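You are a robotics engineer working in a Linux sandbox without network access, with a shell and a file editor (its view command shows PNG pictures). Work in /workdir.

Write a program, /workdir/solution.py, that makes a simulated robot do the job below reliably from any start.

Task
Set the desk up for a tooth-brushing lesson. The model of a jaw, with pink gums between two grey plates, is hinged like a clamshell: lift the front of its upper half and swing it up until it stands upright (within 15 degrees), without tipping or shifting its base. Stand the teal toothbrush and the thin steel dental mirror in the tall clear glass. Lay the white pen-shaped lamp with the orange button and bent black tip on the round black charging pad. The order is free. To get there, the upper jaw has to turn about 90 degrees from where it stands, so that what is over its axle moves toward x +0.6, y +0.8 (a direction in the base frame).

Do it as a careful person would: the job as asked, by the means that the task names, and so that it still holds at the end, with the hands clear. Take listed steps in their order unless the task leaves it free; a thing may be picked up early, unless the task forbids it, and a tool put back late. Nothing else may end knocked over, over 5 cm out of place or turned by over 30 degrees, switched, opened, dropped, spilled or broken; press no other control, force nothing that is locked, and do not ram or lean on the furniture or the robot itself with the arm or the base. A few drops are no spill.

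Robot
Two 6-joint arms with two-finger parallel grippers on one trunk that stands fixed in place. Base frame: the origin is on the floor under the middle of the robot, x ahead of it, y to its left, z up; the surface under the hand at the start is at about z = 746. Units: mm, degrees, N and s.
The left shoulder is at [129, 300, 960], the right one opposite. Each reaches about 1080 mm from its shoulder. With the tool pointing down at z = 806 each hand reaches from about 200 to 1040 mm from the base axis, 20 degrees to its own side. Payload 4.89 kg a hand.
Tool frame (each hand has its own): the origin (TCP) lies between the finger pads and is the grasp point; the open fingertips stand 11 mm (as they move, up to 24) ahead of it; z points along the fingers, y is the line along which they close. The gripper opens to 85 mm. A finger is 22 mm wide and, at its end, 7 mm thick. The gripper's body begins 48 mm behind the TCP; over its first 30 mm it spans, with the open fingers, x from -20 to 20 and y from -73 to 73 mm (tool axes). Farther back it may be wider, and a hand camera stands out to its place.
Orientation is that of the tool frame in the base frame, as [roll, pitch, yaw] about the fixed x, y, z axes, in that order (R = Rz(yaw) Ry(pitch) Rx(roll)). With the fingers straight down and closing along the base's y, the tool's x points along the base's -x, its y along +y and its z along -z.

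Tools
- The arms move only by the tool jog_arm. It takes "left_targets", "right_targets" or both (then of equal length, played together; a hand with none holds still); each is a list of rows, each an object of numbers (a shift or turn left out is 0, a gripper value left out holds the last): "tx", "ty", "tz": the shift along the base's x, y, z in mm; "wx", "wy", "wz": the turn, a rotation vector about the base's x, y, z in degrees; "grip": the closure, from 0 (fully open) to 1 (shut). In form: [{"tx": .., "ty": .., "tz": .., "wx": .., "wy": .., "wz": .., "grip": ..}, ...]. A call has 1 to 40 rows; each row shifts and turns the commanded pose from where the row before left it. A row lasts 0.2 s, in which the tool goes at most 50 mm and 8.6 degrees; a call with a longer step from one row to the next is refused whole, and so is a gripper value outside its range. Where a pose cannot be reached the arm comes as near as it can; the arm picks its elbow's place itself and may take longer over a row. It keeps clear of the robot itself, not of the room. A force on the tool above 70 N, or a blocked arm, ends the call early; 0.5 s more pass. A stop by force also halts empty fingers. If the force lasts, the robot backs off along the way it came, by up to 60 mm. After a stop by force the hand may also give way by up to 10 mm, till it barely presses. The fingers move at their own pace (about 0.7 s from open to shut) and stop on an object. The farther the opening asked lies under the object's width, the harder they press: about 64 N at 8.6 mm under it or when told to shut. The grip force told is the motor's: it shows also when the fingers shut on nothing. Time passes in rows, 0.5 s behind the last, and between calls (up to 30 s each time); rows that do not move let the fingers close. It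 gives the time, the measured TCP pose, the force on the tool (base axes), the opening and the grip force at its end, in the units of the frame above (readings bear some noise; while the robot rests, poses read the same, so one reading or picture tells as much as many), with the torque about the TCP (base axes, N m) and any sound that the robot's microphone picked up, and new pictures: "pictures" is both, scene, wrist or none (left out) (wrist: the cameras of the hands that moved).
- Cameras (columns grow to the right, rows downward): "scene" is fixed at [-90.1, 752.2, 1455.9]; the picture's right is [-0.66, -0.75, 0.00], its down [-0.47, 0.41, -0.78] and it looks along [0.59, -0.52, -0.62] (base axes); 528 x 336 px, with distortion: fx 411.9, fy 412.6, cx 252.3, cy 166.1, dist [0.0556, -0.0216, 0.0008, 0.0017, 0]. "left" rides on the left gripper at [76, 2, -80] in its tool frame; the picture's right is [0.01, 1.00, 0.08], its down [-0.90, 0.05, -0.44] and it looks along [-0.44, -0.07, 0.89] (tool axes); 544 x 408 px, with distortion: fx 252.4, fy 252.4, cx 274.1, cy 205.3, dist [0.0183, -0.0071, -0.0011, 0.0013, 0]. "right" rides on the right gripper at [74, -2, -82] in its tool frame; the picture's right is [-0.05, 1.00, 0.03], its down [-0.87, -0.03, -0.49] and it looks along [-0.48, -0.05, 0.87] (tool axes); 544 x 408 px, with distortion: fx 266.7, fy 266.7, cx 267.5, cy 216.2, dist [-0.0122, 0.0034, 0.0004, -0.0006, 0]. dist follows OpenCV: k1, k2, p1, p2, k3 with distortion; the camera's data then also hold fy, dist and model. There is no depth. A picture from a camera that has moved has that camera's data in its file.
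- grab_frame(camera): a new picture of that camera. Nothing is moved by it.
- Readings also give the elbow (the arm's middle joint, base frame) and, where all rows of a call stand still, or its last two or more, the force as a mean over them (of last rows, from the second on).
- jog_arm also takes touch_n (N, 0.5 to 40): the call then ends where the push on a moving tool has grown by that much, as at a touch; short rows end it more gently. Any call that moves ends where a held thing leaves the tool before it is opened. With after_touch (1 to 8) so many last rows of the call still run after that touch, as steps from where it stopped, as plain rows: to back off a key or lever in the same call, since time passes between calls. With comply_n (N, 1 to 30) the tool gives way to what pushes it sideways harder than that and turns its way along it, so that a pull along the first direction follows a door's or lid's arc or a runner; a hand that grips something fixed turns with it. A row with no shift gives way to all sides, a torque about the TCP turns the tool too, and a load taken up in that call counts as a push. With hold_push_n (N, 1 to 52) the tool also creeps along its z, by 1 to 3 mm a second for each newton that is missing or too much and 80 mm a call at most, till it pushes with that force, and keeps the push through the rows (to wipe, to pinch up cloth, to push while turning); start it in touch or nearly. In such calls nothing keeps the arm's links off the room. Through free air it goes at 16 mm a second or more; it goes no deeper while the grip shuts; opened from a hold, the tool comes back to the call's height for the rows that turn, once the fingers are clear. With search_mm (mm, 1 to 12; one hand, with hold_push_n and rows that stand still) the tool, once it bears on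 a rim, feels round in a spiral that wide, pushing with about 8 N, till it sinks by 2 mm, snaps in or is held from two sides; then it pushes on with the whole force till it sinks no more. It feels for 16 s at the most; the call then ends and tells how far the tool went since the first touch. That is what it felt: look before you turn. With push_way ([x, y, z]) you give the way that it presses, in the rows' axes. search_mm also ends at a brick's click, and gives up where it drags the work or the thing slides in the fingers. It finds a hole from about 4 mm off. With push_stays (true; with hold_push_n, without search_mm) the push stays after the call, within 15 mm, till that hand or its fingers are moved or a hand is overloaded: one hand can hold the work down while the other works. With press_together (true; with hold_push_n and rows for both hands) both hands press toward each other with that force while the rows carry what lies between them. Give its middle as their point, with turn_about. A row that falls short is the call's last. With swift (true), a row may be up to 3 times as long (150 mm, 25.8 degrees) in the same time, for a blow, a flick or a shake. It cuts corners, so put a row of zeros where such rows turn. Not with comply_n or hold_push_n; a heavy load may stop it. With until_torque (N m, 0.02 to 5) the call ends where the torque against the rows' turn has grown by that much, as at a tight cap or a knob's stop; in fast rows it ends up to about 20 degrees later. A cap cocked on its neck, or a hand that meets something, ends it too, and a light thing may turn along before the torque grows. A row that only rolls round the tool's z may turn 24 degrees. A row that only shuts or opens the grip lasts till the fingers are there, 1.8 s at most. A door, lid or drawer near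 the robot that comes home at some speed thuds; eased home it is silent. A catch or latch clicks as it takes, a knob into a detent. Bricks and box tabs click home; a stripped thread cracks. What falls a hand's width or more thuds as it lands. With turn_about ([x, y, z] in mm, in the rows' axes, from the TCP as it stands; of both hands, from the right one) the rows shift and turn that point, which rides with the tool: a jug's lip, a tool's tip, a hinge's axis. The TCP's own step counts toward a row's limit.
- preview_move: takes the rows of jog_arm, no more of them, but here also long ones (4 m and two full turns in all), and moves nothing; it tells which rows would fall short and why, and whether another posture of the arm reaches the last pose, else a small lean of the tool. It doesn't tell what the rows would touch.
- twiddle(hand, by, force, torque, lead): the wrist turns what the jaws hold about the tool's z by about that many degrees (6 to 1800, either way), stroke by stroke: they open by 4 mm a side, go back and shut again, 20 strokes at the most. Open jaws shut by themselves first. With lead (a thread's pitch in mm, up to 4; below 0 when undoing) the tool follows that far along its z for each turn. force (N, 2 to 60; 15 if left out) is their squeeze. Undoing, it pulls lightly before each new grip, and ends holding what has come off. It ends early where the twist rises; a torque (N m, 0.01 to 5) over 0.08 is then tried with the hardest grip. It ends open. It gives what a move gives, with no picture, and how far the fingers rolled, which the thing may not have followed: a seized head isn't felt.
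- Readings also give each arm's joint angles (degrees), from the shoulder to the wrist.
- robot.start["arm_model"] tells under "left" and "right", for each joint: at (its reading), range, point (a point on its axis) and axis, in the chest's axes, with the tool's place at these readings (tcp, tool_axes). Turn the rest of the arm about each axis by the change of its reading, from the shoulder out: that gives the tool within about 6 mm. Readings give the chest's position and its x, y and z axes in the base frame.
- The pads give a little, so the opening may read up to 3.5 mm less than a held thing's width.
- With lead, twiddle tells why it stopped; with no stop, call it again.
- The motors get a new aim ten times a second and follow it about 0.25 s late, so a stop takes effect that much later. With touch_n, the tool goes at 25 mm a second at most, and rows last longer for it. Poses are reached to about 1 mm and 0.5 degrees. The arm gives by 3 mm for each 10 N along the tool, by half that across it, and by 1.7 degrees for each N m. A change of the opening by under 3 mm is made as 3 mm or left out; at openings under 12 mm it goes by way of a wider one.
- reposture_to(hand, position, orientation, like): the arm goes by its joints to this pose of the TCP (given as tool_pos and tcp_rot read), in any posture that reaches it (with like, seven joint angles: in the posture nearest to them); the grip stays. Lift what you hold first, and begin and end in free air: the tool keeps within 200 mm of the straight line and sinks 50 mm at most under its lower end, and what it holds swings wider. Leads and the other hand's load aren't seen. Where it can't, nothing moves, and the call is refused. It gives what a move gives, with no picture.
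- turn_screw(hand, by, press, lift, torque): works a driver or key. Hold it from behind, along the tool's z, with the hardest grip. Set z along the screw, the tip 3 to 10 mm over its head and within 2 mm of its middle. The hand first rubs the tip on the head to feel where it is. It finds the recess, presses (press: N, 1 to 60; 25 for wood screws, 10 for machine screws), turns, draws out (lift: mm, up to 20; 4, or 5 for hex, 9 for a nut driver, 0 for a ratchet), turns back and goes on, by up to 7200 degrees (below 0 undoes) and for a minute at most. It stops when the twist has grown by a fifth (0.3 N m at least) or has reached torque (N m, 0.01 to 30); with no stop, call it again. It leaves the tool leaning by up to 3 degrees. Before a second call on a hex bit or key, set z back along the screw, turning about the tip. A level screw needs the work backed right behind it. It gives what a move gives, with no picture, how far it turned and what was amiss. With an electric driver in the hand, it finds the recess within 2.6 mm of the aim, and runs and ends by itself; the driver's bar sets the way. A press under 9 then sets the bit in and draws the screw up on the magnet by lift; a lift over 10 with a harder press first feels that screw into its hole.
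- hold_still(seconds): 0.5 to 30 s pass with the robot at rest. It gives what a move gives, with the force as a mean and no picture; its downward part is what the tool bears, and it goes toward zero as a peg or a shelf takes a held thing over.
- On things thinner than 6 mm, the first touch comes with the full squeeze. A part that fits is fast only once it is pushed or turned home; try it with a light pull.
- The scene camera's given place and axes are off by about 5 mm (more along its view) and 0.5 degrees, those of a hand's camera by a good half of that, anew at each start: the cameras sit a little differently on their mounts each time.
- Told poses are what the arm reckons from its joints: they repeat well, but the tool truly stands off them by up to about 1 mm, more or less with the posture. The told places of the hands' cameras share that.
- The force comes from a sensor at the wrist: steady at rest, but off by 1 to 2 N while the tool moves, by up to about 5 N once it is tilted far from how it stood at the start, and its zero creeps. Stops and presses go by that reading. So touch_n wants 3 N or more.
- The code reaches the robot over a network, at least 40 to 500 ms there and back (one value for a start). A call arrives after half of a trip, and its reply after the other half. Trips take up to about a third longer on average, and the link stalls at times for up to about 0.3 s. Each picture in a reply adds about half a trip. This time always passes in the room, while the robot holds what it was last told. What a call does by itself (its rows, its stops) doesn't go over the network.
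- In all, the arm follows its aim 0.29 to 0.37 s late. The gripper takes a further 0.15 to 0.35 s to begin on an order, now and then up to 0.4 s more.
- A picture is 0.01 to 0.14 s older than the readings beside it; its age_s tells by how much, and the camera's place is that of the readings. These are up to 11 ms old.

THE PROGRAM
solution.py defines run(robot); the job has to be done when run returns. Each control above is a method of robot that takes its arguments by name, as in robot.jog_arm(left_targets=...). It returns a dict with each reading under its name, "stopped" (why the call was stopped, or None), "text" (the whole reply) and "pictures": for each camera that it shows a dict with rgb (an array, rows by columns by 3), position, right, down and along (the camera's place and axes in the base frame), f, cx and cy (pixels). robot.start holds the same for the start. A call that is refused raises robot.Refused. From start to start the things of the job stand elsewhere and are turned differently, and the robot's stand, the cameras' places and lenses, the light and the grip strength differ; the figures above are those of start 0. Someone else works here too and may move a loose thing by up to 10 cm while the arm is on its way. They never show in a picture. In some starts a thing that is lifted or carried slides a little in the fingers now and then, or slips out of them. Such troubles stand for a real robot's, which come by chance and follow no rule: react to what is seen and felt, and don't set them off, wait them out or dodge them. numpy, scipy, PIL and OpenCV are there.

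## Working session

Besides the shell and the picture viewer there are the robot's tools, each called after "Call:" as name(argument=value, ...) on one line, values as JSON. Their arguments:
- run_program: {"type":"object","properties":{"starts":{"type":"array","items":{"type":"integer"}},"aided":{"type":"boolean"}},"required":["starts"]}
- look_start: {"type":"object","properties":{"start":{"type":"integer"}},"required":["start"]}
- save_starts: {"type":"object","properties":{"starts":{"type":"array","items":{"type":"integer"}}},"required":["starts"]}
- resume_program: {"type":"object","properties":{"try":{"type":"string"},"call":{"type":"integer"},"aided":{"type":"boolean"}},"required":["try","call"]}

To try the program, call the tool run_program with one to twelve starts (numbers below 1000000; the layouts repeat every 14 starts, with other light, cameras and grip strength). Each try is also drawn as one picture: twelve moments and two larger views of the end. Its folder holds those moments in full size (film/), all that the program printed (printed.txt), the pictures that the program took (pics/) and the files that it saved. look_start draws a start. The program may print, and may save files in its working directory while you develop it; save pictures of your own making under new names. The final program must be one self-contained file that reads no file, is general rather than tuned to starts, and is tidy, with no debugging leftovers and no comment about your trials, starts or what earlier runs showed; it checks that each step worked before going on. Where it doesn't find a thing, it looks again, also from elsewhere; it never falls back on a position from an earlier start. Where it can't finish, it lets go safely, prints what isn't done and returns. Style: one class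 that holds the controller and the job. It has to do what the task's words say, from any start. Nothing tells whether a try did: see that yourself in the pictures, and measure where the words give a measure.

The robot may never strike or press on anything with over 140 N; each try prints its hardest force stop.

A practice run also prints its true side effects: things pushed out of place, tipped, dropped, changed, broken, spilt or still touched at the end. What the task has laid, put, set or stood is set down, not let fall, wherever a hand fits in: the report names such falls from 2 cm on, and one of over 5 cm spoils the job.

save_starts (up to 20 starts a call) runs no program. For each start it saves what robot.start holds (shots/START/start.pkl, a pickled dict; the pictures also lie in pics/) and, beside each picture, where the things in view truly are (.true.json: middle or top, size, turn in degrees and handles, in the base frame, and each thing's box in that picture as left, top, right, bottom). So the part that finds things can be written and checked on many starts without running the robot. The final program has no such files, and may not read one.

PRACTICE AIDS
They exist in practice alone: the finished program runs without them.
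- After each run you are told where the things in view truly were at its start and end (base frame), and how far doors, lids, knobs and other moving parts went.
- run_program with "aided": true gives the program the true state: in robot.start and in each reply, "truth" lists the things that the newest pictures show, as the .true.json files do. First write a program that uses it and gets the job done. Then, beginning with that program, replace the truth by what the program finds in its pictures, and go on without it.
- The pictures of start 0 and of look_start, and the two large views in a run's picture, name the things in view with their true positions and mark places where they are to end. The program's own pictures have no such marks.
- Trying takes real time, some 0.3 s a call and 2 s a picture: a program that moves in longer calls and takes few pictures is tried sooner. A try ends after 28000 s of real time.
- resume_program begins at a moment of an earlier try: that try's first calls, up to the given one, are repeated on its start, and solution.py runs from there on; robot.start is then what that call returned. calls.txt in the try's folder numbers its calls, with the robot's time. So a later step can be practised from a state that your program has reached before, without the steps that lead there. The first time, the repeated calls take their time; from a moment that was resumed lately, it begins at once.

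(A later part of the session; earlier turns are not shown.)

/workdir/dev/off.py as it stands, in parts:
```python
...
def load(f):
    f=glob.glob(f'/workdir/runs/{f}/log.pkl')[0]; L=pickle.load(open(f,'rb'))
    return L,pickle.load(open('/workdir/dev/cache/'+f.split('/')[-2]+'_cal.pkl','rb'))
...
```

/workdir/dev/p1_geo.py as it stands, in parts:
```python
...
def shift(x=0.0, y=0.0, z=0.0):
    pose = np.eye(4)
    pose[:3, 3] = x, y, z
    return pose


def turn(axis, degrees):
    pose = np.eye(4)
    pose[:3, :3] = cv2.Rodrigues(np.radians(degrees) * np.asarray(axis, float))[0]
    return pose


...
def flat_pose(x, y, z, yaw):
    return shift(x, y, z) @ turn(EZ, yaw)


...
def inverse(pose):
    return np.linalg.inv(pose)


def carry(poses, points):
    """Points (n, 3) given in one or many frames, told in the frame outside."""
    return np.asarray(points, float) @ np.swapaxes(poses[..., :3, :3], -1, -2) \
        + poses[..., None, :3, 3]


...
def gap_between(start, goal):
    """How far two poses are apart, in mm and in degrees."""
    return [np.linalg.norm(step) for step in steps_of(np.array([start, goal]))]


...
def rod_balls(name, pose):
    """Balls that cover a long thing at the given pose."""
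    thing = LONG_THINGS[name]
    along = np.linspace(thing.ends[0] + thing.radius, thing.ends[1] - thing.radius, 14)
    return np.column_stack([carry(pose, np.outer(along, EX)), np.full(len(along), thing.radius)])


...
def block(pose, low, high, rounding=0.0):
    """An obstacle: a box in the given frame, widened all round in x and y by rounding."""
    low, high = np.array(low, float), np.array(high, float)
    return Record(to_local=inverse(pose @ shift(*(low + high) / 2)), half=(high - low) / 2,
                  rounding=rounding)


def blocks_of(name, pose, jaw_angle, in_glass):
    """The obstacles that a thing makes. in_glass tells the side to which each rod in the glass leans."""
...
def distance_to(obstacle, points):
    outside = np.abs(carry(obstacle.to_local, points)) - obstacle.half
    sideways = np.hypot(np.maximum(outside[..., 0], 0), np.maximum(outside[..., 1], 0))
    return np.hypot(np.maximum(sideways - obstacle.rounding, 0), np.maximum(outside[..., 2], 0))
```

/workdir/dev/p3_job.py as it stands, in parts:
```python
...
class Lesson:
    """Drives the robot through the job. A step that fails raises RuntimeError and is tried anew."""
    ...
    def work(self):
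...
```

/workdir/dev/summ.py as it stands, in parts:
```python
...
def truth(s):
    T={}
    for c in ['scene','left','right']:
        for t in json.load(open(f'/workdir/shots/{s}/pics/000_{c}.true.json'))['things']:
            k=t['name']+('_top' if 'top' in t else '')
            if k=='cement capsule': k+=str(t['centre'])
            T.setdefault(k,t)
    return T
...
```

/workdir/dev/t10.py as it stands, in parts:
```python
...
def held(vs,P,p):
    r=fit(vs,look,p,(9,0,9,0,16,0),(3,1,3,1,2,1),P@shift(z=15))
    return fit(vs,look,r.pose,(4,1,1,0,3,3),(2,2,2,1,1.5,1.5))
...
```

```bash
cd /workdir; sed -n 481,1100p dev/p3_job.py
```

```text
            tool = shift(*-carry(tool @ load.pose, [middle * EX])[0]) @ tool
            for hold in holds:
                pointing = (tool @ load.pose @ hold)[:3, 2]
                if pointing[2] < 0.2 and pointing @ toward < -0.2:
                    cost = 0.1 * abs(around) + 20 * (pointing[2] + 1) ** 2 + 20 * (tool[2, 2] + 1) ** 2
                    attitudes.append(Record(cost=cost, tool=tool, hold=hold))
        local = np.array(list(product(range(-440, 161, 60), range(0, 701, 70), (130, 190, 260, 340))))
        spots = carry(self.desk, local)
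        spot_costs = 0.3 * np.maximum(DESK_FRONT + 140 - local[:, 0], 0) + 0.1 * local[:, 2] \
            + 0.2 * np.maximum(100 - self.free_space(spots), 0) + 8 * self.setbacks * self.chance.random(len(spots)) \
            + 0.02 * np.linalg.norm(spots - self.pose(giver)[:3, 3], axis=1)
        costs = spot_costs[:, None] + [attitude.cost for attitude in attitudes]
        order, plans, fingers = np.argsort(costs, axis=None), [], gripper_balls(HANDOVER_OPENING)
        for first in range(0, len(order), 400):
            pairs = list(zip(*np.unravel_index(order[first:first + 400], costs.shape)))
            gives = np.array([shift(*spots[i]) @ attitudes[k].tool for i, k in pairs])
            takes = gives @ load.pose @ np.array([attitudes[k].hold for _, k in pairs])
            good = np.arange(len(pairs))
            for hand, poses in ((taker, takes), (giver, gives), (giver, gives @ shift(z=-70)),
                                *((taker, takes @ turn(axis, tilt) @ shift(z=back))
                                  for axis, tilt, back in product((EX, EY), (8, -8), (10, -60)))):
                good = good[self.room(hand, poses[good]) > 30]
            plans += [Record(hand=giver, poses=gives[[i]], hold=attitudes[pairs[i][1]].hold) for i in good
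                      if least_gaps(arm_balls(self.arms[giver], gives[[i]], fingers),
                                    arm_balls(self.arms[taker], takes[[i]], fingers))[0] > 12]
            if len(plans) >= 8:
                break
        return plans

    def hand_over(self, giver, by_head):
        """Passes a rod to the other hand, which takes it by the head or across the handle."""
        taker, load = OTHER[giver], self.loads[giver]
        holds = self.head_holds(load.name) if by_head else self.side_holds(giver)
        hold = self.approach(self.plan_handover(giver, holds)).hold
        self.measure_load(giver)
        take = self.pose(giver) @ load.pose @ hold
        self.set_fingers(taker, HANDOVER_OPENING)
        self.approach(self.rank([Record(cost=0, hand=taker, poses=np.array([take @ shift(z=-60), take]))], 30, 10))
        if not self.feel(taker, take, 5.0, 5.0):
            self.move(taker, take)
            self.set_fingers(taker, 0)
        if not self.holds(taker, load.name):
            self.let_go(taker, HANDOVER_OPENING, take @ shift(z=-60))
            raise RuntimeError(f"the {taker} hand missed the {load.name}")
        self.loads[taker] = Record(name=load.name, pose=inverse(hold), by_head=by_head)
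        self.let_go(giver, HANDOVER_OPENING, self.pose(giver) @ shift(z=-70))
        self.check_load(taker)
        return taker

    def way_into_glass(self, load, side, around, lean):
        """Tool poses that bring a rod's foot in over the rim and down to the bottom, leaning to one side."""
        glass, offset = self.places["glass"][:3, 3], LONG_THINGS[load.name].foot_offset * side
        upright = turn(EZ, around) @ turn(EY, -90) @ inverse(load.pose)
        return np.array([shift(*glass + 0.5 * offset + (GLASS_HEIGHT + 28) * EZ) @ lean @ upright,
                         shift(*glass + 0.5 * offset + (GLASS_HEIGHT - 20) * EZ) @ lean @ upright,
                         shift(*glass + offset + (GLASS_HEIGHT - 70) * EZ) @ upright,
                         shift(*glass + offset + GLASS_FLOOR * EZ) @ turn(np.cross(EZ, side), 4) @ upright])

    def plan_insertion(self, hand, load, side):
        """Ways into the glass, best those that show the fingers' sides to the other hand's camera."""
        leans = [(0, np.eye(4))] + [(degrees, turn(turn(EZ, way)[:3, 0], degrees))
                                    for degrees, way in product((7, 14), range(0, 360, 45))]
        to_other = unit((self.arms[OTHER[hand]].base - self.places["glass"][:3, 3]) * (1, 1, 0))
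        options = []
        for around, (degrees, lean) in product(range(0, 360, 15), leans):
            poses = self.way_into_glass(load, side, around, lean)
            rolls = posture(self.arms[hand], np.array([self.pose(hand), poses[0]])).roll
            cost = 2 * degrees + 0.03 * abs(rolls[1] - rolls[0]) + 20 * abs(poses[0, :3, 0] @ to_other)
            options.append(Record(cost=cost, hand=hand, poses=poses, around=around, lean=lean))
        return self.rank(options, 35, 8, opening=20, ignore=("glass", "desk", "capsule", "pad", "tray", *LONG_THINGS))

    def free_side(self):
        """The side of the glass for the next rod: across from the first, which leans toward the jaw."""
        if self.in_glass:
            return -next(iter(self.in_glass.values()))
        return unit((self.places.get("jaw", self.desk) - self.places["glass"])[:3, 3] * (1, 1, 0))

    def lower_into_glass(self, hand):
        load = self.loads[hand]
        side = turn(EZ, self.chance.uniform(-50, 50) if self.setbacks else 0)[:3, :3] @ self.free_side()
        plan = self.approach(self.plan_insertion(hand, load, side))
        self.places["glass"] = self.confirm("glass", self.measure_load(hand))
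        self.places["glass"][2, 3] = self.desk[2, 3]
        way = self.way_into_glass(load, side, plan.around, plan.lean)
        self.approach(self.rank([Record(cost=0, hand=hand, poses=way)], 35, 3, ignore=tuple(self.places) + ("desk", "capsule")))
        self.move(hand, way[0])
        if not any(self.feel(hand, goal, 4.0, 4.0) for goal in (way[1], way[2], shift(z=10) @ way[3])):
            self.feel(hand, shift(z=-15) @ way[3])
        self.check_load(hand)
        if self.pose(hand)[2, 3] > way[3, 2, 3] + 12:
            for goal in way[::-1]:
                if goal[2, 3] > self.pose(hand)[2, 3]:
                    self.move(hand, goal)
            raise RuntimeError(f"the {load.name} met something above the bottom of the glass")
        self.in_glass[load.name] = side
        self.let_go(hand, self.opening(hand) + 9, shift(z=60) @ self.pose(hand))

    def stands_in_glass(self, name):
        """Looks whether a rod is in the glass, and notes which way it leans."""
        views = self.locate("glass")
        glass = self.places["glass"]
        views.append(self.look(glass[:3, 3] + 100 * EZ, 240, [EZ + 0.8 * way * glass[:3, 0] for way in (1, -1)]))
        found = fit(views, "held " + name, glass @ shift(z=GLASS_FLOOR) @ turn(EY, -90),
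                    (20, 20, 0, 16, 16, 0), (4, 4, 0, 2, 2, 0), pivot=glass @ shift(z=70))
        if found.score > LOOKS["held " + name].enough:
            self.in_glass[name] = unit((carry(found.pose, [100 * EX])[0] - glass[:3, 3]) * (1, 1, 0))
        else:
            self.in_glass.pop(name, None)
        return name in self.in_glass

    def stand(self, name):
        hand = self.holder_of(name)
        if self.setbacks and hand:
            self.locate("glass")
        elif self.setbacks and self.stands_in_glass(name):
            return
        hand = hand or self.pick(name)
        if not self.loads[hand].by_head:
            taken = Record(name=name, pose=inverse(self.head_holds(name)[0]))
            if not self.plan_insertion(OTHER[hand], taken, self.free_side()):
                hand = self.hand_over(hand, by_head=False)
            hand = self.hand_over(hand, by_head=True)
        self.lower_into_glass(hand)
        if not self.stands_in_glass(name):
            raise RuntimeError(f"the {name} is not to be seen in the glass")

    # ------------------------------------------------------------ the whole job

    def recover(self):
        """After a setback: notes what has left the fingers, and frees and opens the empty hands."""
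        for hand, load in self.loads.items():
            if load and not self.holds(hand, load.name):
                fallen = self.pose(hand) @ load.pose
                self.places[load.name] = flat_pose(*fallen[:2, 3], self.level_of(load.name)[2, 3], yaw_of(fallen))
                self.loads[hand] = None
            if not self.loads[hand] and self.opening(hand) < FULL_OPENING - 10:
                self.let_go(hand, self.opening(hand) + 12, self.pose(hand) @ shift(z=-40))

    def attempt(self, step, tries):
        """Runs a step till it works, and tells whether it did."""
        for self.setbacks in range(tries):
            try:
                self.recover()
                step()
                return True
            except (RuntimeError, self.robot.Refused) as trouble:
                print("Setback:", trouble)
        return False

    def put_away(self):
        """Lays whatever is still held on a free part of the desk, as flat as the hand allows."""
        spots = carry(self.desk, list(product(range(-60, 181, 40), range(100, 701, 40), [0])))
        spots = spots[np.argsort(-self.free_space(spots))[:25]]
        for hand, load in self.loads.items():
            if load:
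                thing = LONG_THINGS[load.name]
                self.set_down(hand, [(order + 2 * tilt, flat_pose(*spot, yaw) @ shift(-np.mean(thing.ends), 0, thing.radius)
                                      @ turn(EY, -tilt)) for (order, spot), yaw, tilt
                                     in product(enumerate(spots), range(0, 360, 30), (25, 40, 60) if load.by_head else (0,))])

    def jaw_first(self):
        """Whether an open jaw is less in the way of the rods than the filled glass is in the way of the jaw."""
        if not {"jaw", "toothbrush"} <= set(self.places):
            return True
        costs = []
        for angle, in_glass in ((UPRIGHT, {}), (0.0, {"toothbrush": -self.free_side()})):
            self.jaw_angle, self.in_glass = angle, {}
            picks = self.plan_pick("toothbrush")
            self.jaw_angle, self.in_glass = 0.0, in_glass
            costs.append(sum(plans[0].cost if plans else 1000 for plans in (picks, self.plan_swing())))
        self.in_glass = {}
        return costs[0] <= costs[1] + 2

    def work(self):
        if not self.attempt(self.survey, 5):
            print("Not done: the whole job, as the desk and its things were not found.")
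            return
        steps = [("laying the lamp on its pad", self.lay_lamp),
                 ("standing the mirror in the glass", lambda: self.stand("mirror")),
                 ("standing the toothbrush in the glass", lambda: self.stand("toothbrush"))]
        steps.insert(1 if self.jaw_first() else 3, ("opening the jaw", self.open_jaw))
        for words, step in steps:
            if not self.attempt(step, 7):
                print("Not done:", words)
                self.attempt(self.put_away, 3)
        self.attempt(lambda: [self.park(hand) for hand in HANDS], 2)


def run(robot):
    Lesson(robot).work()
```

```bash
cd /workdir; cat dev/tail_aided.py; cat dev/off.py; cat dev/summ.py; cat dev/mont.py; ls runs runs/004_start0 shots/0
```

```text
import pickle, time, traceback
class Spy:
    def __init__(s, robot):
        s.r=robot; s.start=robot.start; s.Refused=robot.Refused; s.T={}; s.log=[]; s.tag=''; s.last=robot.start; s.n=0; s.job=None
        s.upd(robot.start)
        for c in ('scene','left','right'): s.keep(c,robot.start,'start')
    def upd(s,r):
        s.fresh=[]
        for t in r.get('truth',[]) or []:
            k=t['name']+('_top' if 'top' in t else ''); s.T[k]=t; s.fresh.append(k)
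    def keep(s,c,r,tag):
        j=s.job
        s.log.append(dict(tag=tag,cam=c,n=s.n,pic=r['pictures'][c],T=dict(s.T),fresh=s.fresh,read={k:v for k,v in s.last.items() if k not in('pictures','truth','text','arm_model')},
            loads={h:(l.name,l.pose.copy()) for h,l in j.loads.items() if l} if j else {}, places={k:v.copy() for k,v in j.places.items()} if j else {}))
    def grab_frame(s,camera):
        r=s.r.grab_frame(camera=camera); s.n+=1; s.upd(r); s.keep(camera,r,s.tag or traceback.extract_stack()[-3].name); return r
    def jog_arm(s,**k):
        r=s.r.jog_arm(**k); s.n+=1; s.last=r
        h='left' if 'left_targets' in k else 'right'; rows=k[h+'_targets']
        if r['stopped'] or 'grip' in rows[0] or 'touch_n' in k or 'sound' in r['text']:
            print(f"  [{s.n}] t={r['time']} {h} grip={rows[0].get('grip',-1):.2f} w={r[h+'_grip_width']} gf={r[h+'_gripper_force']} pos={r[h+'_tool_pos']} F={r[h+'_contact_force']} {r['stopped'] or ''}",[l for l in r['text'].split('\n') if 'sound' in l] or '')
        return r
    def __getattr__(s,a): return getattr(s.r,a)
NAMES={'lamp':'curing light','toothbrush':'toothbrush','mirror':'mouth mirror','glass':'tall glass','jaw':'upper jaw'}
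class Aided(Lesson):
    def true(s,name):
        T=s.robot.T; t=T[NAMES[name]]; z=s.desk[2,3]
        if name=='glass': return shift(*t['centre'][:2],z)
        if name=='jaw':
            s.jaw_angle=t['now']; return flat_pose(*t['pivot'],np.degrees(np.arctan2(t['axis'][1],t['axis'][0]))-90)
        th=LONG_THINGS[name]
        return flat_pose(*t['centre'][:2],t['foot_top_z'][0]+th.axis_height,t['yaw'])@shift(-np.mean(th.ends),3.5 if name=='lamp' else 0)
    def locate(s,name):
        s.robot.tag='locate '+name
        s.places[name]=p=s.true(name)
        if name in LONG_THINGS:
            h=s.plan_pick(name).hand
            c=carry(p,[np.mean(LONG_THINGS[name].ends)*EX])[0]
            s.look([h],c,200,top=p[:3,0])
        elif name=='jaw':
            c=carry(p,[(-45,0,5)])[0]
            s.look(HANDS,c,190,toward=unit(EZ+0.7*p[:3,1]))
            s.look(HANDS,c,190,toward=unit(EZ-0.7*p[:3,1]))
            s.look(HANDS,c,180,top=-p[:3,0])
        elif not s.in_glass:
            s.look(HANDS,p[:3,3]+100*EZ,230)
            s.look(HANDS,p[:3,3]+80*EZ,260,toward=unit(EZ+0.7*s.desk[:3,1]))
        s.places[name]=s.true(name); s.robot.tag=''
        if gap_between(p,s.places[name])[0]>3: print('MOVED',name,gap_between(p,s.places[name]))
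    def confirm(s,name,hand):
        s.robot.tag='confirm '+name; s.snap(hand); s.robot.tag=''
        g=gap_between(s.true(name),s.places[name])
        if g[0]>3: print('MOVED at confirm',name,g); s.places[name]=s.true(name); raise RuntimeError('moved')
    def check_load(s,hand,other=None):
        l=s.loads[hand]; s.robot.tag='load '+l.name; s.snap(hand)
        if other: s.snap(other)
        s.robot.tag=''
        t=s.robot.T[NAMES[l.name]]; P=s.pose(hand); c=carry(l.pose,[np.mean(LONG_THINGS[l.name].ends)*EX])[0]
        print('load',l.name,hand,'centre err in tool',np.round(carry(inverse(P),[t['centre']])[0]-c,1),'tilt',t['tilt'],'exp',round(np.degrees(np.arccos((P@l.pose)[2,2]))),NAMES[l.name] in s.robot.fresh)
    def survey(s):
        s.robot.tag='survey'; d=s.desk
        for hand,ys in (('left',(620,480,400)),('right',(120,200,300))):
            for y,top,tw in zip(ys,((-1,0,0),(0,1,0),(0,-1,0)),((-.3,0,1),(0.1,.45,1),(0.1,-.45,1))):
                try: s.look([hand],carry(d,[(0,y,0)])[0],340,toward=unit(d[:3,:3]@tw),top=d[:3,:3]@top,either_way=False)
                except RuntimeError as e: print('survey',hand,e)
        s.robot.tag=''
def run(robot):
    spy=Spy(robot); s=Aided(spy); spy.job=s; s.in_glass=[]
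    try:
        p=spy.T['charging pad_top']; s.desk=flat_pose(*p['top'][:2],p['top'][2]-11.5,p['yaw']+90)
        s.places['pad']=s.desk
        for n in NAMES: s.places[n]=s.true(n)
        s.survey()
        for f in (s.lay_lamp,s.open_jaw,lambda:s.stand('mirror'),lambda:s.stand('toothbrush')):
            for k in range(2):
                print('STEP',f.__name__,spy.last['time'],'cpu',round(time.process_time(),1))
                try: f(); break
                except RuntimeError as e:
                    print('FAIL',e,traceback.format_exc()[-500:])
                    for h in HANDS:
                        s.loads[h]=None; s.set_fingers(h,40); s.play(h,straight(s.pose(h),shift(z=60)@s.pose(h))); s.set_fingers(h,85); s.snap(h)
        spy.tag='final'
        s.look(HANDS,s.places['glass'][:3,3]+100*EZ,260); s.look(HANDS,s.places['glass'][:3,3]+100*EZ,260,toward=unit(EZ-s.desk[:3,0]))
        j=s.places['jaw']; s.look(HANDS,j[:3,3]+20*EZ,260,toward=unit(EZ-j[:3,0])); s.look(HANDS,j[:3,3]+20*EZ,260,toward=unit(EZ+j[:3,1]))
        s.look(HANDS,s.desk[:3,3],260)
        for h in HANDS: s.park(h)
    finally:
        pickle.dump(spy.log,open('log.pkl','wb'))
import pickle, time, glob, sys
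exec(open('/workdir/dev/p1_geo.py').read()+open('/workdir/dev/p2_vision.py').read())
from mont import mont
np.set_printoptions(suppress=True,precision=1,linewidth=200)
ARMS={'left':Record(base=np.array([60,420,960.]),side=-1),'right':Record(base=np.array([60,-420,960.]),side=1)}
def tool(read,h):
    p=shift(*read[h+'_tool_pos']); p[:3,:3]=Rotation.from_euler('xyz',read[h+'_tcp_rot'],degrees=True).as_matrix(); return p
def balls(read):
    out=[]
    for h in HANDS:
        m,r=arm_balls(ARMS[h],tool(read,h)[None],gripper_balls(read[h+'_grip_width'])); out.append(np.column_stack([m[0],r]))
    return np.vstack(out)
def V(l,cor=None):
    v=make_view(l['cam'],l['pic'],(cor or {}).get(l['cam'],np.eye(4)),balls(l['read'])); v.l=l; return v
def rgb(v,mask=False): return np.clip((np.exp(v.colour)-10)*(0.5+0.5*v.clear[...,None] if mask else 1),0,255).astype(np.uint8)
def draw(v,items,mask=False):
    im=rgb(v,mask)
    for name,pose in items:
        o=LOOKS[name].outline; p=carry(pose,o[:,:3]); t=o[:,3:6]@pose[:3,:3].T
        for x,y in project(v,p+o[:,6:7]*unit(np.cross(p-v.pose[:3,3],t))):
            if 0<=x<im.shape[1]-1 and 0<=y<im.shape[0]-1: im[int(y+.5),int(x+.5)]=(0,255,255)
    return im
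NAMES={'lamp':'curing light','toothbrush':'toothbrush','mirror':'mouth mirror','glass':'tall glass','jaw':'upper jaw','tray':'instrument tray'}
def true(T,name):
    if name=='pad': p=T['charging pad_top']; return flat_pose(*p['top'][:2],p['top'][2]-11.5,p['yaw']+90)
    t=T[NAMES[name]]
    if name=='tray': return flat_pose(*t['centre'][:2],t['foot_top_z'][0],t['yaw'])
    if name=='glass': return shift(*t['centre'][:2],t['centre'][2]-70)
    if name=='jaw': return flat_pose(*t['pivot'],np.degrees(np.arctan2(t['axis'][1],t['axis'][0]))-90)
    th=LONG_THINGS[name]
    return flat_pose(*t['centre'][:2],t['foot_top_z'][0]+th.axis_height,t['yaw'])@shift(-np.mean(th.ends),4 if name=='lamp' else 0)
def err(name,pose,tr):
    m=shift(*LOOKS[name].outline[:,:3].mean(0)); d=inverse(tr@m)@pose@m; return np.r_[d[:3,3],0 if name=='glass' else yaw_of(d)]
def load(f):
    f=glob.glob(f'/workdir/runs/{f}/log.pkl')[0]; L=pickle.load(open(f,'rb'))
    return L,pickle.load(open('/workdir/dev/cache/'+f.split('/')[-2]+'_cal.pkl','rb'))
def crop(v,items,centre,mm=110,size=400,dots=True):
    c=project(v,centre); r=mm*v.lens[0,0]/np.linalg.norm(centre-v.pose[:3,3]); s=size/(2*r)
    M=np.array([[s,0,size/2-s*c[0]],[0,s,size/2-s*c[1]]]); im=cv2.warpAffine(rgb(v),M,(size,size),flags=cv2.INTER_CUBIC)
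    im=np.clip(im*(200/max(np.percentile(im,97),30)),0,255).astype(np.uint8)
    for name,pose in items if dots else ():
        o=LOOKS[name].outline; p=carry(pose,o[:,:3]); t=o[:,3:6]@pose[:3,:3].T
        for x,y in project(v,p+o[:,6:7]*unit(np.cross(p-v.pose[:3,3],t)))*s+M[:,2]:
            if 0<=x<size and 0<=y<size: cv2.circle(im,(int(x+.5),int(y+.5)),1,(0,255,255),-1)
    return im
RUNS=['003_start0','004_start1','004_start2','004_start4','004_start8','004_start11','004_start12']
def loadt(f):
    L,c=load(f); return L,pickle.load(open(f'/workdir/dev/cache/{f}_true.pkl','rb'))
def tune(name,make,x0,steps,data,rounds=3,refit=None):
    """data: list of [views,pose]"""
    x=np.array(x0,float)
    def sc(x,blur):
        LOOKS[name].outline=make(*x); return np.mean([agreement(vs,name,p[None],blur)[0] for vs,p in data])
    for r in range(rounds):
        blur=1.5 if r==0 else 0
        for it in range(3):
            for i in range(len(x)):
                c=x[i]+steps[i]*np.arange(-4,5)/(1+r); s=[sc(np.r_[x[:i],a,x[i+1:]],blur) for a in c]; x[i]=c[np.argmax(s)]
        print(x,round(sc(x,0),3))
        if refit:
            for d in data: d[1]=fit(d[0],name,d[1],*refit).pose
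    return x
import pickle, json, numpy as np, sys
def truth(s):
    T={}
    for c in ['scene','left','right']:
        for t in json.load(open(f'/workdir/shots/{s}/pics/000_{c}.true.json'))['things']:
            k=t['name']+('_top' if 'top' in t else '')
            if k=='cement capsule': k+=str(t['centre'])
            T.setdefault(k,t)
    return T
if __name__=='__main__':
  for s in range(20):
    d=pickle.load(open(f'shots/{s}/start.pkl','rb'))
    T=truth(s)
    print('---',s,d['left_tool_pos'],d['right_tool_pos'],d['pictures']['scene']['position'])
    for k in ['upper jaw','jaw model','toothbrush','tall glass','mouth mirror','instrument tray','curing light','charging pad_top']:
        t=dict(T.get(k,{})); t.pop('box',None); t.pop('name',None)
        print('  ',k,' '.join(f'{a}={b}' for a,b in t.items() if a not in('moves',)).replace('.0,',',').replace('.0]',']'))
import numpy as np, cv2
from PIL import Image
def mont(ims,name,cols=3,scale=1,labels=None):
    ims=[cv2.resize(np.ascontiguousarray(i),None,fx=scale,fy=scale,interpolation=cv2.INTER_CUBIC if scale>1 else cv2.INTER_AREA) for i in ims]
    ims=[np.dstack([i]*3) if i.ndim==2 else i for i in ims]
    H=max(i.shape[0] for i in ims);W=max(i.shape[1] for i in ims)
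    M=np.zeros((H*((len(ims)+cols-1)//cols),W*cols,3),np.uint8)
    for k,i in enumerate(ims):
        M[k//cols*H:k//cols*H+i.shape[0],k%cols*W:k%cols*W+i.shape[1]]=i
        cv2.putText(M,str(k) if labels is None else str(labels[k]),(k%cols*W+3,k//cols*H+14),0,0.45,(255,255,0),1)
    Image.fromarray(M).save(name)
runs:
002_start0
003_start0
004_start1
004_start11
004_start12
004_start2
004_start4
004_start8
005_start0

shots/0:
pics
start.pklls: cannot access 'runs/004_start0': No such file or directory
```

```bash
cd /workdir; cat shots/0/pics/*scene*.true.json | head -c 3500; echo; cat runs/005*/printed.txt | head -40 | cut -c1-600
```

```text
{"time_s": 0.0, "things": [{"name": "upper jaw", "centre": [460.0, 198.0, 793.0], "handles": [[445.0, 177.0, 820.0]], "moves": "turns", "axis": [-0.79, 0.61, 0.0], "pivot": [491.0, 238.0, 792.0], "now": -0.0, "shut_open": [0.0, 95.0], "box": [249, 166, 291, 193]}, {"name": "toothbrush", "centre": [406.0, 385.0, 753.0], "size": [180.0, 12.0, 15.0], "yaw": 156.0, "tilt": 0, "foot_top_z": [746.0, 761.0], "box": [216, 213, 242, 276]}, {"name": "tall glass", "centre": [639.0, 174.0, 816.0], "size": [60.0, 57.0, 140.0], "yaw": 39.0, "tilt": 0, "foot_top_z": [746.0, 886.0], "box": [222, 110, 245, 163]}, {"name": "mouth mirror", "centre": [433.0, 570.0, 753.0], "size": [150.0, 21.0, 7.0], "yaw": 96.0, "tilt": 0, "foot_top_z": [750.0, 757.0], "box": [115, 256, 178, 306]}, {"name": "curing light", "centre": [611.0, 65.0, 757.0], "size": [202.0, 32.0, 22.0], "yaw": -3.0, "tilt": 0, "foot_top_z": [746.0, 768.0], "box": [250, 127, 295, 164]}, {"name": "charging pad", "top": [539.0, -119.0, 757.0], "size": [140.0, 140.0], "yaw": -84.0}, {"name": "curing light button", "centre": [610.0, 69.0, 769.0], "handles": [[610.0, 69.0, 771.0]], "moves":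 "slides", "axis": [0.0, 0.0, -1.0], "now": -0.0, "shut_open": [0.0, 2.0]}, {"name": "charging pad", "centre": [539.0, -119.0, 751.0], "size": [170.0, 166.0, 12.0], "yaw": -84.0, "tilt": 0, "foot_top_z": [746.0, 757.0], "box": [302, 117, 359, 149]}, {"name": "sterilising start button", "centre": [730.0, 497.0, 853.0], "handles": [[730.0, 497.0, 856.0]], "moves": "slides", "axis": [0.0, 0.0, -1.0], "now": -0.0, "shut_open": [0.0, 2.0], "box": [100, 154, 110, 161]}, {"name": "cement capsule", "centre": [585.0, 471.0, 753.0], "size": [31.0, 14.0, 14.0], "yaw": 147.0, "tilt": 0, "foot_top_z": [746.0, 760.0], "box": [149, 210, 156, 221]}, {"name": "instrument tray", "centre": [406.0, 581.0, 753.0], "size": [120.0, 200.0, 14.0], "yaw": -162.0, "tilt": 0, "foot_top_z": [746.0, 760.0], "box": [87, 243, 204, 342]}, {"name": "cement capsule", "centre": [524.0, 394.0, 753.0], "size": [31.0, 14.0, 14.0], "yaw": 159.0, "tilt": 0, "foot_top_z": [746.0, 760.0], "box": [190, 208, 197, 220]}, {"name": "mixing time dial", "centre": [693.0, 383.0, 815.0], "handles": [[691.0, 383.0, 817.0]], "moves": "turns", "axis": [0.63, 0.06, -0.77], "pivot": [698.0, 383.0, 808.0], "now": -50.0, "shut_open": [-50.0, 50.0], "box": [152, 154, 162, 164]}, {"name": "jaw model", "centre": [466.0, 205.0, 771.0], "size": [84.0, 101.0, 50.0], "yaw": -37.0, "tilt": 0, "foot_top_z": [746.0, 796.0], "box": [248, 179, 291, 204]}, {"name": "bath lid", "centre": [568.0, -388.0, 941.0], "size": [262.0, 168.0, 31.0], "yaw": -84.0, "tilt": 0, "foot_top_z": [926.0, 957.0], "handles": [[568.0, -388.0, 952.0]], "box": [341, 30, 432, 72]}, {"name": "cement capsule", "centre": [597.0, 366.0, 753.0], "size": [31.0, 14.0, 14.0], "yaw": -168.0, "tilt": 0, "foot_top_z": [746.0, 760.0], "box": [181, 189, 192, 198]}]}
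{'stopped': None, 'text': 'every row is in reach', 'every row is in reach': '', 'truth': [{'name': 'upper jaw', 'centre': [460.0, 198.0, 793.0], 'handles': [[445.0, 177.0, 820.0]], 'moves': 'turns', 'axis': [-0.79, 0.61, 0.0], 'pivot': [491.0, 238.0, 792.0], 'now': -0.0, 'shut_open': [0.0, 95.0]}, {'name': 'toothbrush', 'centre': [406.0, 385.0, 753.0], 'size': [180.0, 12.0, 15.0], 'yaw': 156.0, 'tilt': 0, 'foot_top_z': [746.0, 761.0]}, {'name': 'tall glass', 'centre': [639.0, 174.0, 816.0], 'size': [60.0, 57.0, 140.0], 'yaw': 39.0, 'tilt': 0, 'foot_top_z': [746.0, 886.0]}, {'name': 'mouth mirr
{'stopped': None, 'text': 'left hand would fall short: row 10, 11, 12 (row 10: the arm would meet the other arm; short by 10.0 mm and 0.0 degrees; no clear posture reaches the last pose from here; it does with the tool turned by [-21.0, 21.0, 0.0] degrees about the base axes)', 'left hand would fall short': 'row 10, 11, 12 (row 10: the arm would meet the other arm; short by 10.0 mm and 0.0 degrees; no clear posture reaches the last pose from here; it does with the tool turned by [-21.0, 21.0, 0.0] degrees about the base axes)', 'truth': [{'name': 'upper jaw', 'centre': [460.0, 198.0, 793.0], '
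{'stopped': None, 'text': 'left hand would fall short: row 9, 10, 11, 12, 13, 14, 15, 16, 17, 18 (row 9: joint 3 at its end (1 is at the shoulder); short by 11.0 mm and 0.0 degrees; no clear posture reaches the last pose from here)', 'left hand would fall short': 'row 9, 10, 11, 12, 13, 14, 15, 16, 17, 18 (row 9: joint 3 at its end (1 is at the shoulder); short by 11.0 mm and 0.0 degrees; no clear posture reaches the last pose from here)', 'truth': [{'name': 'upper jaw', 'centre': [460.0, 198.0, 793.0], 'handles': [[445.0, 177.0, 820.0]], 'moves': 'turns', 'axis': [-0.79, 0.61, 0.0], 'pivot': 
REF the rows must be a list of 1 to 40 entries
{'stopped': None, 'text': "right hand would fall short: row 12, 13, 14 (row 12: the arm would meet the robot's body; short by 9.0 mm and 0.0 degrees; no clear posture reaches the last pose from here)", 'right hand would fall short': "row 12, 13, 14 (row 12: the arm would meet the robot's body; short by 9.0 mm and 0.0 degrees; no clear posture reaches the last pose from here)", 'truth': [{'name': 'upper jaw', 'centre': [460.0, 198.0, 793.0], 'handles': [[445.0, 177.0, 820.0]], 'moves': 'turns', 'axis': [-0.79, 0.61, 0.0], 'pivot': [491.0, 238.0, 792.0], 'now': -0.0, 'shut_open': [0.0, 95.0]}, {
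stopped in row 11 (left hand): the force on the tool passed its limit at 88 N (the readings are from after the stop) (hand on the other arm); the commanded pose is now the measured one time: 4.6
left_tool_pos: [479.3, 106.6, 1135.6]
left_tcp_rot: [-178.9, -0.2, 179.8]
left_contact_force: [-0.7, 2.8, 0.6]
left_moment: [-0.22, -0.03, -0.05]
left_grip_width: 84.7
left_gripper_force: 0.9
left_joint angles: [21.4, 1.6, 0.0, 89.5, 91.3, 88.9, 21.2]
left_elbow: [67.9, 408.9, 1385.0]
left hand out of reach, approached as far as the arm can: row 10 (row 10: the arm would meet the other arm; short by 10.0 mm and 0.0 degrees)
right_tool_pos: [477.3, -32.3, 1104.4]
right_tcp_rot: [176.0, 0.0, -179.9]
right_contact_force: [0.1, -2.7, 0.4]
right_moment: [0.15, -0.04, -0.07]
right_grip_width: 85.1
right_gripper_force: 0.0
right_joint angles: [27.7, 7.0, 0.0, 88.8, 97.7, 86.5, 27.7]
right_elbow: [103.0, -390.1, 1382.0]
left joints allow a turn about the tool's z of: [190.0, -150.0]
chest position: [0.1, 0.3, 959.9]
chest axes: [[1.0, 0.0, -0.0001], [0.0, 1.0, -0.0002], [0.0001, 0.0002, 1.0]]
stops so far: 1, the hardest at 88 N
stopped in row 11 (left hand): the force on the tool passed its limit at 88 N (the readings are from after the stop) (hand on the other arm); the commanded pose is now the measured one
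None [479.2, 127.2, 1135.8]
dict_keys(['stopped', 'text', 'taken', 'truth', 'pictures']) taken
```

```bash
cd /workdir/dev; cat > fake.py <<'EOF'
import pickle, time, sys, json, traceback, glob
sys.path.insert(0,'/workdir/dev')
src=''.join(open(f'/workdir/dev/{n}.py').read() for n in ('p1_geo','p2_vision','p3_job'))
open('/tmp/sol_fake.py','w').write(src); exec(compile(src,'/tmp/sol_fake.py','exec'))
from summ import truth
np.set_printoptions(suppress=True,precision=1,linewidth=200)
NAMES={'lamp':'curing light','toothbrush':'toothbrush','mirror':'mouth mirror','glass':'tall glass','jaw':'upper jaw','tray':'instrument tray'}
def true(T,name):
    if name=='pad': p=T['charging pad_top']; return flat_pose(*p['top'][:2],p['top'][2]-11.5,p['yaw']+90)
    t=T[NAMES[name]]
    if name=='tray': return flat_pose(*t['centre'][:2],t['foot_top_z'][0],t['yaw'])
    if name=='glass': return shift(*t['centre'][:2],t['centre'][2]-70)
    if name=='jaw': return flat_pose(*t['pivot'],np.degrees(np.arctan2(t['axis'][1],t['axis'][0]))-90)
    th=LONG_THINGS[name]
    return flat_pose(*t['centre'][:2],t['foot_top_z'][0]+th.axis_height,t['yaw'])@shift(-np.mean(th.ends),4 if name=='lamp' else 0)
def world(s):
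    T=truth(s)
    for f in glob.glob(f'/workdir/runs/004_start{s}/log.pkl'):
        c=f'/workdir/dev/cache/T{s}.pkl'
        if not glob.glob(c): pickle.dump(pickle.load(open(f,'rb'))[8]['T'],open(c,'wb'))
        for k,v in pickle.load(open(c,'rb')).items(): T.setdefault(k,v)
    W={n:true(T,n) for n in list(NAMES)+['pad'] if n=='pad' or NAMES[n] in T}
    return W,[np.array(v['centre']) for k,v in T.items() if k.startswith('cement capsule[')]
class Fake:
    class Refused(Exception): pass
    def __init__(s,st,jitter=0,seed=0):
        s.start=pickle.load(open(f'/workdir/shots/{st}/start.pkl','rb')); s.W,s.caps=world(st); s.angle=0; s.t=0; s.held={}; s.pics=0; s.previews=0; s.trace=[]
        s.P={}; s.w={h:85. for h in HANDS}; s.st=st
        for h in HANDS:
            p=shift(*s.start[h+'_tool_pos']); p[:3,:3]=Rotation.from_euler('xyz',s.start[h+'_tcp_rot'],degrees=True).as_matrix(); s.P[h]=p
        if jitter:
            rng=np.random.default_rng(seed*100+st); n=rng.choice(['lamp','toothbrush','glass','jaw','mirror']); D=s.W['pad']
            for _ in range(500):
                d=rng.uniform(20,100); a=rng.uniform(0,7); p=shift(d*np.cos(a),d*np.sin(a))@s.W[n]@turn(EZ,rng.uniform(-15,15))
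                if n in LONG_THINGS: b=rod_balls(n,p)
                elif n=='glass': b=np.array([[*p[:3,3]+10*EZ,30]])
                else: b=np.column_stack([carry(p,[(x,y,-40) for x in(-83,-40,0) for y in (-33,0,33)]),np.full(9,10)])
                obs=[o for k,q in s.W.items() if k!=n for o in blocks_of(k,q,0,{})]+[block(D,*c) for k,c in KEEP_OUT.items() if k!='desk']+[block(shift(*c),(0,0,-7),(0,0,7),14) for c in s.caps]
                ins=np.all(np.abs(carry(inverse(s.W['tray']),b[:,:3])[:,:2])<TRAY_HALF,axis=1)
                if min((distance_to(o,b[:,:3])-b[:,3]).min() for o in obs)>6 and carry(inverse(D),b[:,:3])[:,0].min()>DESK_FRONT+10 and (ins.all() if n=='mirror' else not ins.any()):
                    s.W[n]=p; s.trace.append(f'{n}+{d:.0f}'); break
    def read(s,stopped=None):
        r=dict(stopped=stopped,text='',time=s.t)
        for h in HANDS:
            r[h+'_tool_pos']=s.P[h][:3,3].copy(); r[h+'_tcp_rot']=Rotation.from_matrix(s.P[h][:3,:3]).as_euler('xyz',degrees=True); r[h+'_grip_width']=s.w[h]; r[h+'_contact_force']=[0,0,0]
        return r
    def preview_move(s,**k): s.previews+=1; s.t+=.4; return dict(text='every row is in reach')
    def grab_frame(s,camera): s.pics+=1; s.t+=.5; return dict(pictures={camera:None})
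    def jog_arm(s,touch_n=None,**k):
        h='left' if 'left_targets' in k else 'right'; rows=k[h+'_targets']; assert 1<=len(rows)<=40; s.t+=.9
        for r in rows:
            t=np.array([r.get(a,0) for a in('tx','ty','tz')]); w=np.array([r.get(a,0) for a in('wx','wy','wz')])
            assert np.linalg.norm(t)<=50 and np.linalg.norm(w)<=8.6,(t,w)
            s.t+=max(.2,np.linalg.norm(t)/25 if touch_n else 0)
            P=s.P[h]=s.P[h].copy(); P[:3,3]+=t; P[:3,:3]=Rotation.from_rotvec(w,degrees=True).as_matrix()@P[:3,:3]
            if h in s.held:
                n,rel=s.held[h]
                if n=='jaw': q=inverse(s.W['jaw'])@P@rel; s.angle=np.degrees(np.arctan2(q[0,2],q[0,0]))
                else: s.W[n]=P@rel
            if 'grip' in r:
                s.t+=.6; want=85*(1-r['grip']); s.w[h]=want; s.held.pop(h,None)
                for n,th in LONG_THINGS.items():
                    if want<2*th.radius and np.linalg.norm(carry(inverse(P),rod_balls(n,s.W[n])[:,:3])-(0,0,14),axis=1).min()<13:
                        s.w[h]=2*th.radius; s.held[h]=(n,inverse(P)@s.W[n]); s.trace.append(f'{h[0].upper()}:{n[:4]}@{inverse(s.held[h][1])[0,3]:.0f}/{np.degrees(np.arccos(-P[2,2])):.0f}')
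                U=s.W['jaw']@turn(EY,s.angle)
                if want<21 and np.linalg.norm(carry(inverse(P)@U,[KNOB])[0]-(0,0,11))<5: s.w[h]=21; s.held[h]=('jaw',inverse(P)@U); s.trace.append(f'{h[0].upper()}:jaw/{np.degrees(np.arccos(-P[2,2])):.0f}')
            if touch_n and t[2]<0:
                pts=carry(P,[(x,y*(s.w[h]/2+7),24) for x in(-11,11) for y in(-1,1)]); low=pts[np.argmin(pts[:,2])]
                if low[2]<s.floor(low): return s.read('touch')
                if h in s.held and s.held[h][0]!='jaw':
                    if any(b[2]-b[3]<s.floor(b[:3]) for b in rod_balls(s.held[h][0],s.W[s.held[h][0]])): return s.read('touch')
        return s.read()
    def floor(s,p):
        z=s.W['pad'][2,3]
        if np.linalg.norm((p-s.W['pad'][:3,3])[:2])<83: return z+11.5
        if np.linalg.norm((p-s.W['glass'][:3,3])[:2])<26: return z+9.5
        if np.all(np.abs(carry(inverse(s.W['tray']),[p])[0,:2])<TRAY_HALF): return z+4
        return z
F=None
def _t(name):
    n=name.split()[-1]
    if name=='upper jaw': return Record(pose=F.W['jaw']@turn(EY,F.angle),score=.9)
    return Record(pose=F.W[n].copy(),score=.9)
def make_view(*a): return None
def fit(views,name,pose,*a,**k):
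    r=_t(name)
    if gap_between(r.pose,pose)[0]>80: return Record(pose=pose,score=0)
    return r
def find(views,name,*a,**k): return [_t(name)]
def find_pad(*a): return _t('pad')
def desk_frame(*a): return F.W['pad'].copy()
def find_capsules(*a): return F.caps
def calibrate(views,desk): return Record(desk=F.W['pad'].copy(),corrections={},support=999)
def go(st,jitter=0,seed=0):
    global F
    F=Fake(st,jitter,seed); t=time.process_time(); F.job=Lesson(F)
    try: F.job.work()
    except Exception: print(traceback.format_exc()[-900:])
    print(f'== {st}/{seed} sim {F.t:.0f} cpu {time.process_time()-t:.0f} pics {F.pics} jaw {F.angle:.0f}',*F.trace,flush=True)
if __name__=='__main__':
    j=int(sys.argv[1])
    for st in map(int,sys.argv[2:]): go(st,j>0,j)
EOF
export OMP_NUM_THREADS=1 OPENBLAS_NUM_THREADS=1; time python fake.py 0 0
```

```text
== 0/0 sim 373 cpu 11 pics 39 jaw 90 R:lamp@5/0 L:jaw/40 L:mirr@58/nan R:mirr@158/45 L:toot@80/nan R:toot@180/30/workdir/dev/fake.py:64: RuntimeWarning: invalid value encountered in arccos
  s.w[h]=2*th.radius; s.held[h]=(n,inverse(P)@s.W[n]); s.trace.append(f'{h[0].upper()}:{n[:4]}@{inverse(s.held[h][1])[0,3]:.0f}/{np.degrees(np.arccos(-P[2,2])):.0f}')

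real	0m11.786s
user	0m11.523s
sys	0m0.220s
```

```bash
cd /workdir/dev; sed -i 's/np.arccos(-P\[2,2\])/np.arccos(min(1,-P[2,2]))/g' fake.py; export OMP_NUM_THREADS=1 OPENBLAS_NUM_THREADS=1; (timeout 500 python fake.py 0 1 2 3 4 5 6 > /tmp/a.txt 2>&1 &  timeout 500 python fake.py 0 7 8 9 10 11 12 13 > /tmp/b.txt 2>&1; wait); cat /tmp/a.txt /tmp/b.txt | uniq -c | cut -c1-250
```

```text
      1 == 1/0 sim 396 cpu 12 pics 39 jaw 90 R:lamp@52/0 L:jaw/46 L:mirr@58/0 R:mirr@158/45 L:toot@80/0 R:toot@180/45
      1 == 2/0 sim 387 cpu 15 pics 39 jaw 90 R:lamp@19/12 L:jaw/40 L:mirr@58/0 R:mirr@158/30 L:toot@98/12 R:toot@180/33
      1 == 3/0 sim 396 cpu 13 pics 39 jaw 90 R:lamp@5/0 L:jaw/46 L:mirr@58/0 R:mirr@158/45 L:toot@80/0 R:toot@180/45
      7 Setback: there is no room or reach for the hand
      1 Not done: standing the toothbrush in the glass
      1 == 4/0 sim 504 cpu 17 pics 50 jaw 90 R:lamp@5/0 R:jaw/46 R:mirr@25/30 L:mirr@83/45 R:mirr@158/45 R:toot@80/0 L:toot@38/100 R:toot@180/45
      1 == 5/0 sim 404 cpu 11 pics 39 jaw 90 R:lamp@5/0 L:jaw/52 L:mirr@72/0 R:mirr@158/45 L:toot@80/0 R:toot@180/45
      1 Traceback (most recent call last):
      1   File "/workdir/dev/fake.py", line 97, in go
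      1     try: F.job.work()
      1          ~~~~~~~~~~^^
      1   File "/tmp/sol_fake.py", line 1270, in work
      1     if not self.attempt(self.survey, 5):
      1            ~~~~~~~~~~~~^^^^^^^^^^^^^^^^
      1   File "/tmp/sol_fake.py", line 1239, in attempt
      1     step()
      1     ~~~~^^
      1   File "/tmp/sol_fake.py", line 857, in survey
      1     found = find(views, name, self.level_of(name), *WORK_AREA)[0]
      1             ~~~~^^^^^^^^^^^^^^^^^^^^^^^^^^^^^^^^^^^^^^^^^^^^^^
      1   File "/workdir/dev/fake.py", line 89, in find
      1     def find(views,name,*a,**k): return [_t(name)]
      1                                          ~~^^^^^^
      1   File "/workdir/dev/fake.py", line 83, in _t
      1     return Record(pose=F.W[n].copy(),score=.9)
      1                        ~~~^^^
      1 KeyError: 'tray'
      1 
      1 == 6/0 sim 38 cpu 1 pics 9 jaw 0
      1 Traceback (most recent call last):
      1   File "/workdir/dev/fake.py", line 97, in go
      1     try: F.job.work()
      1          ~~~~~~~~~~^^
      1   File "/tmp/sol_fake.py", line 1270, in work
      1     if not self.attempt(self.survey, 5):
      1            ~~~~~~~~~~~~^^^^^^^^^^^^^^^^
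      1   File "/tmp/sol_fake.py", line 1239, in attempt
      1     step()
      1     ~~~~^^
      1   File "/tmp/sol_fake.py", line 857, in survey
      1     found = find(views, name, self.level_of(name), *WORK_AREA)[0]
      1             ~~~~^^^^^^^^^^^^^^^^^^^^^^^^^^^^^^^^^^^^^^^^^^^^^^
      1   File "/workdir/dev/fake.py", line 89, in find
      1     def find(views,name,*a,**k): return [_t(name)]
      1                                          ~~^^^^^^
      1   File "/workdir/dev/fake.py", line 83, in _t
      1     return Record(pose=F.W[n].copy(),score=.9)
      1                        ~~~^^^
      1 KeyError: 'tray'
      1 
      1 == 7/0 sim 38 cpu 1 pics 9 jaw 0
      1 Setback: there is no room or reach for the hand
      1 == 8/0 sim 420 cpu 21 pics 43 jaw 90 R:lamp@5/0 L:jaw/46 L:mirr@58/0 R:mirr@158/45 L:toot@80/0 R:toot@180/45
      1 == 9/0 sim 364 cpu 11 pics 39 jaw 90 R:lamp@5/0 L:jaw/40 L:mirr@58/0 R:mirr@158/45 L:toot@80/0 R:toot@180/45
      1 Traceback (most recent call last):
      1   File "/workdir/dev/fake.py", line 97, in go
      1     try: F.job.work()
      1          ~~~~~~~~~~^^
      1   File "/tmp/sol_fake.py", line 1270, in work
      1     if not self.attempt(self.survey, 5):
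      1            ~~~~~~~~~~~~^^^^^^^^^^^^^^^^
      1   File "/tmp/sol_fake.py", line 1239, in attempt
      1     step()
      1     ~~~~^^
      1   File "/tmp/sol_fake.py", line 857, in survey
      1     found = find(views, name, self.level_of(name), *WORK_AREA)[0]
      1             ~~~~^^^^^^^^^^^^^^^^^^^^^^^^^^^^^^^^^^^^^^^^^^^^^^
      1   File "/workdir/dev/fake.py", line 89, in find
      1     def find(views,name,*a,**k): return [_t(name)]
      1                                          ~~^^^^^^
      1   File "/workdir/dev/fake.py", line 83, in _t
      1     return Record(pose=F.W[n].copy(),score=.9)
      1                        ~~~^^^
      1 KeyError: 'tray'
      1 
      1 == 10/0 sim 40 cpu 1 pics 9 jaw 0
      1 == 11/0 sim 422 cpu 11 pics 39 jaw 90 R:lamp@5/16 L:jaw/46 L:mirr@58/0 R:mirr@158/30 L:toot@80/0 R:toot@180/45
      1 == 12/0 sim 416 cpu 11 pics 39 jaw 90 R:lamp@5/0 L:mirr@58/0 R:mirr@158/30 L:toot@80/0 R:toot@180/45 L:jaw/40
      7 Setback: there is no room or reach for the hand
      1 Not done: opening the jaw
      1 == 13/0 sim 415 cpu 14 pics 48 jaw 0 R:lamp@5/0 L:mirr@58/0 R:mirr@158/45 L:toot@80/0 R:toot@180/45
```

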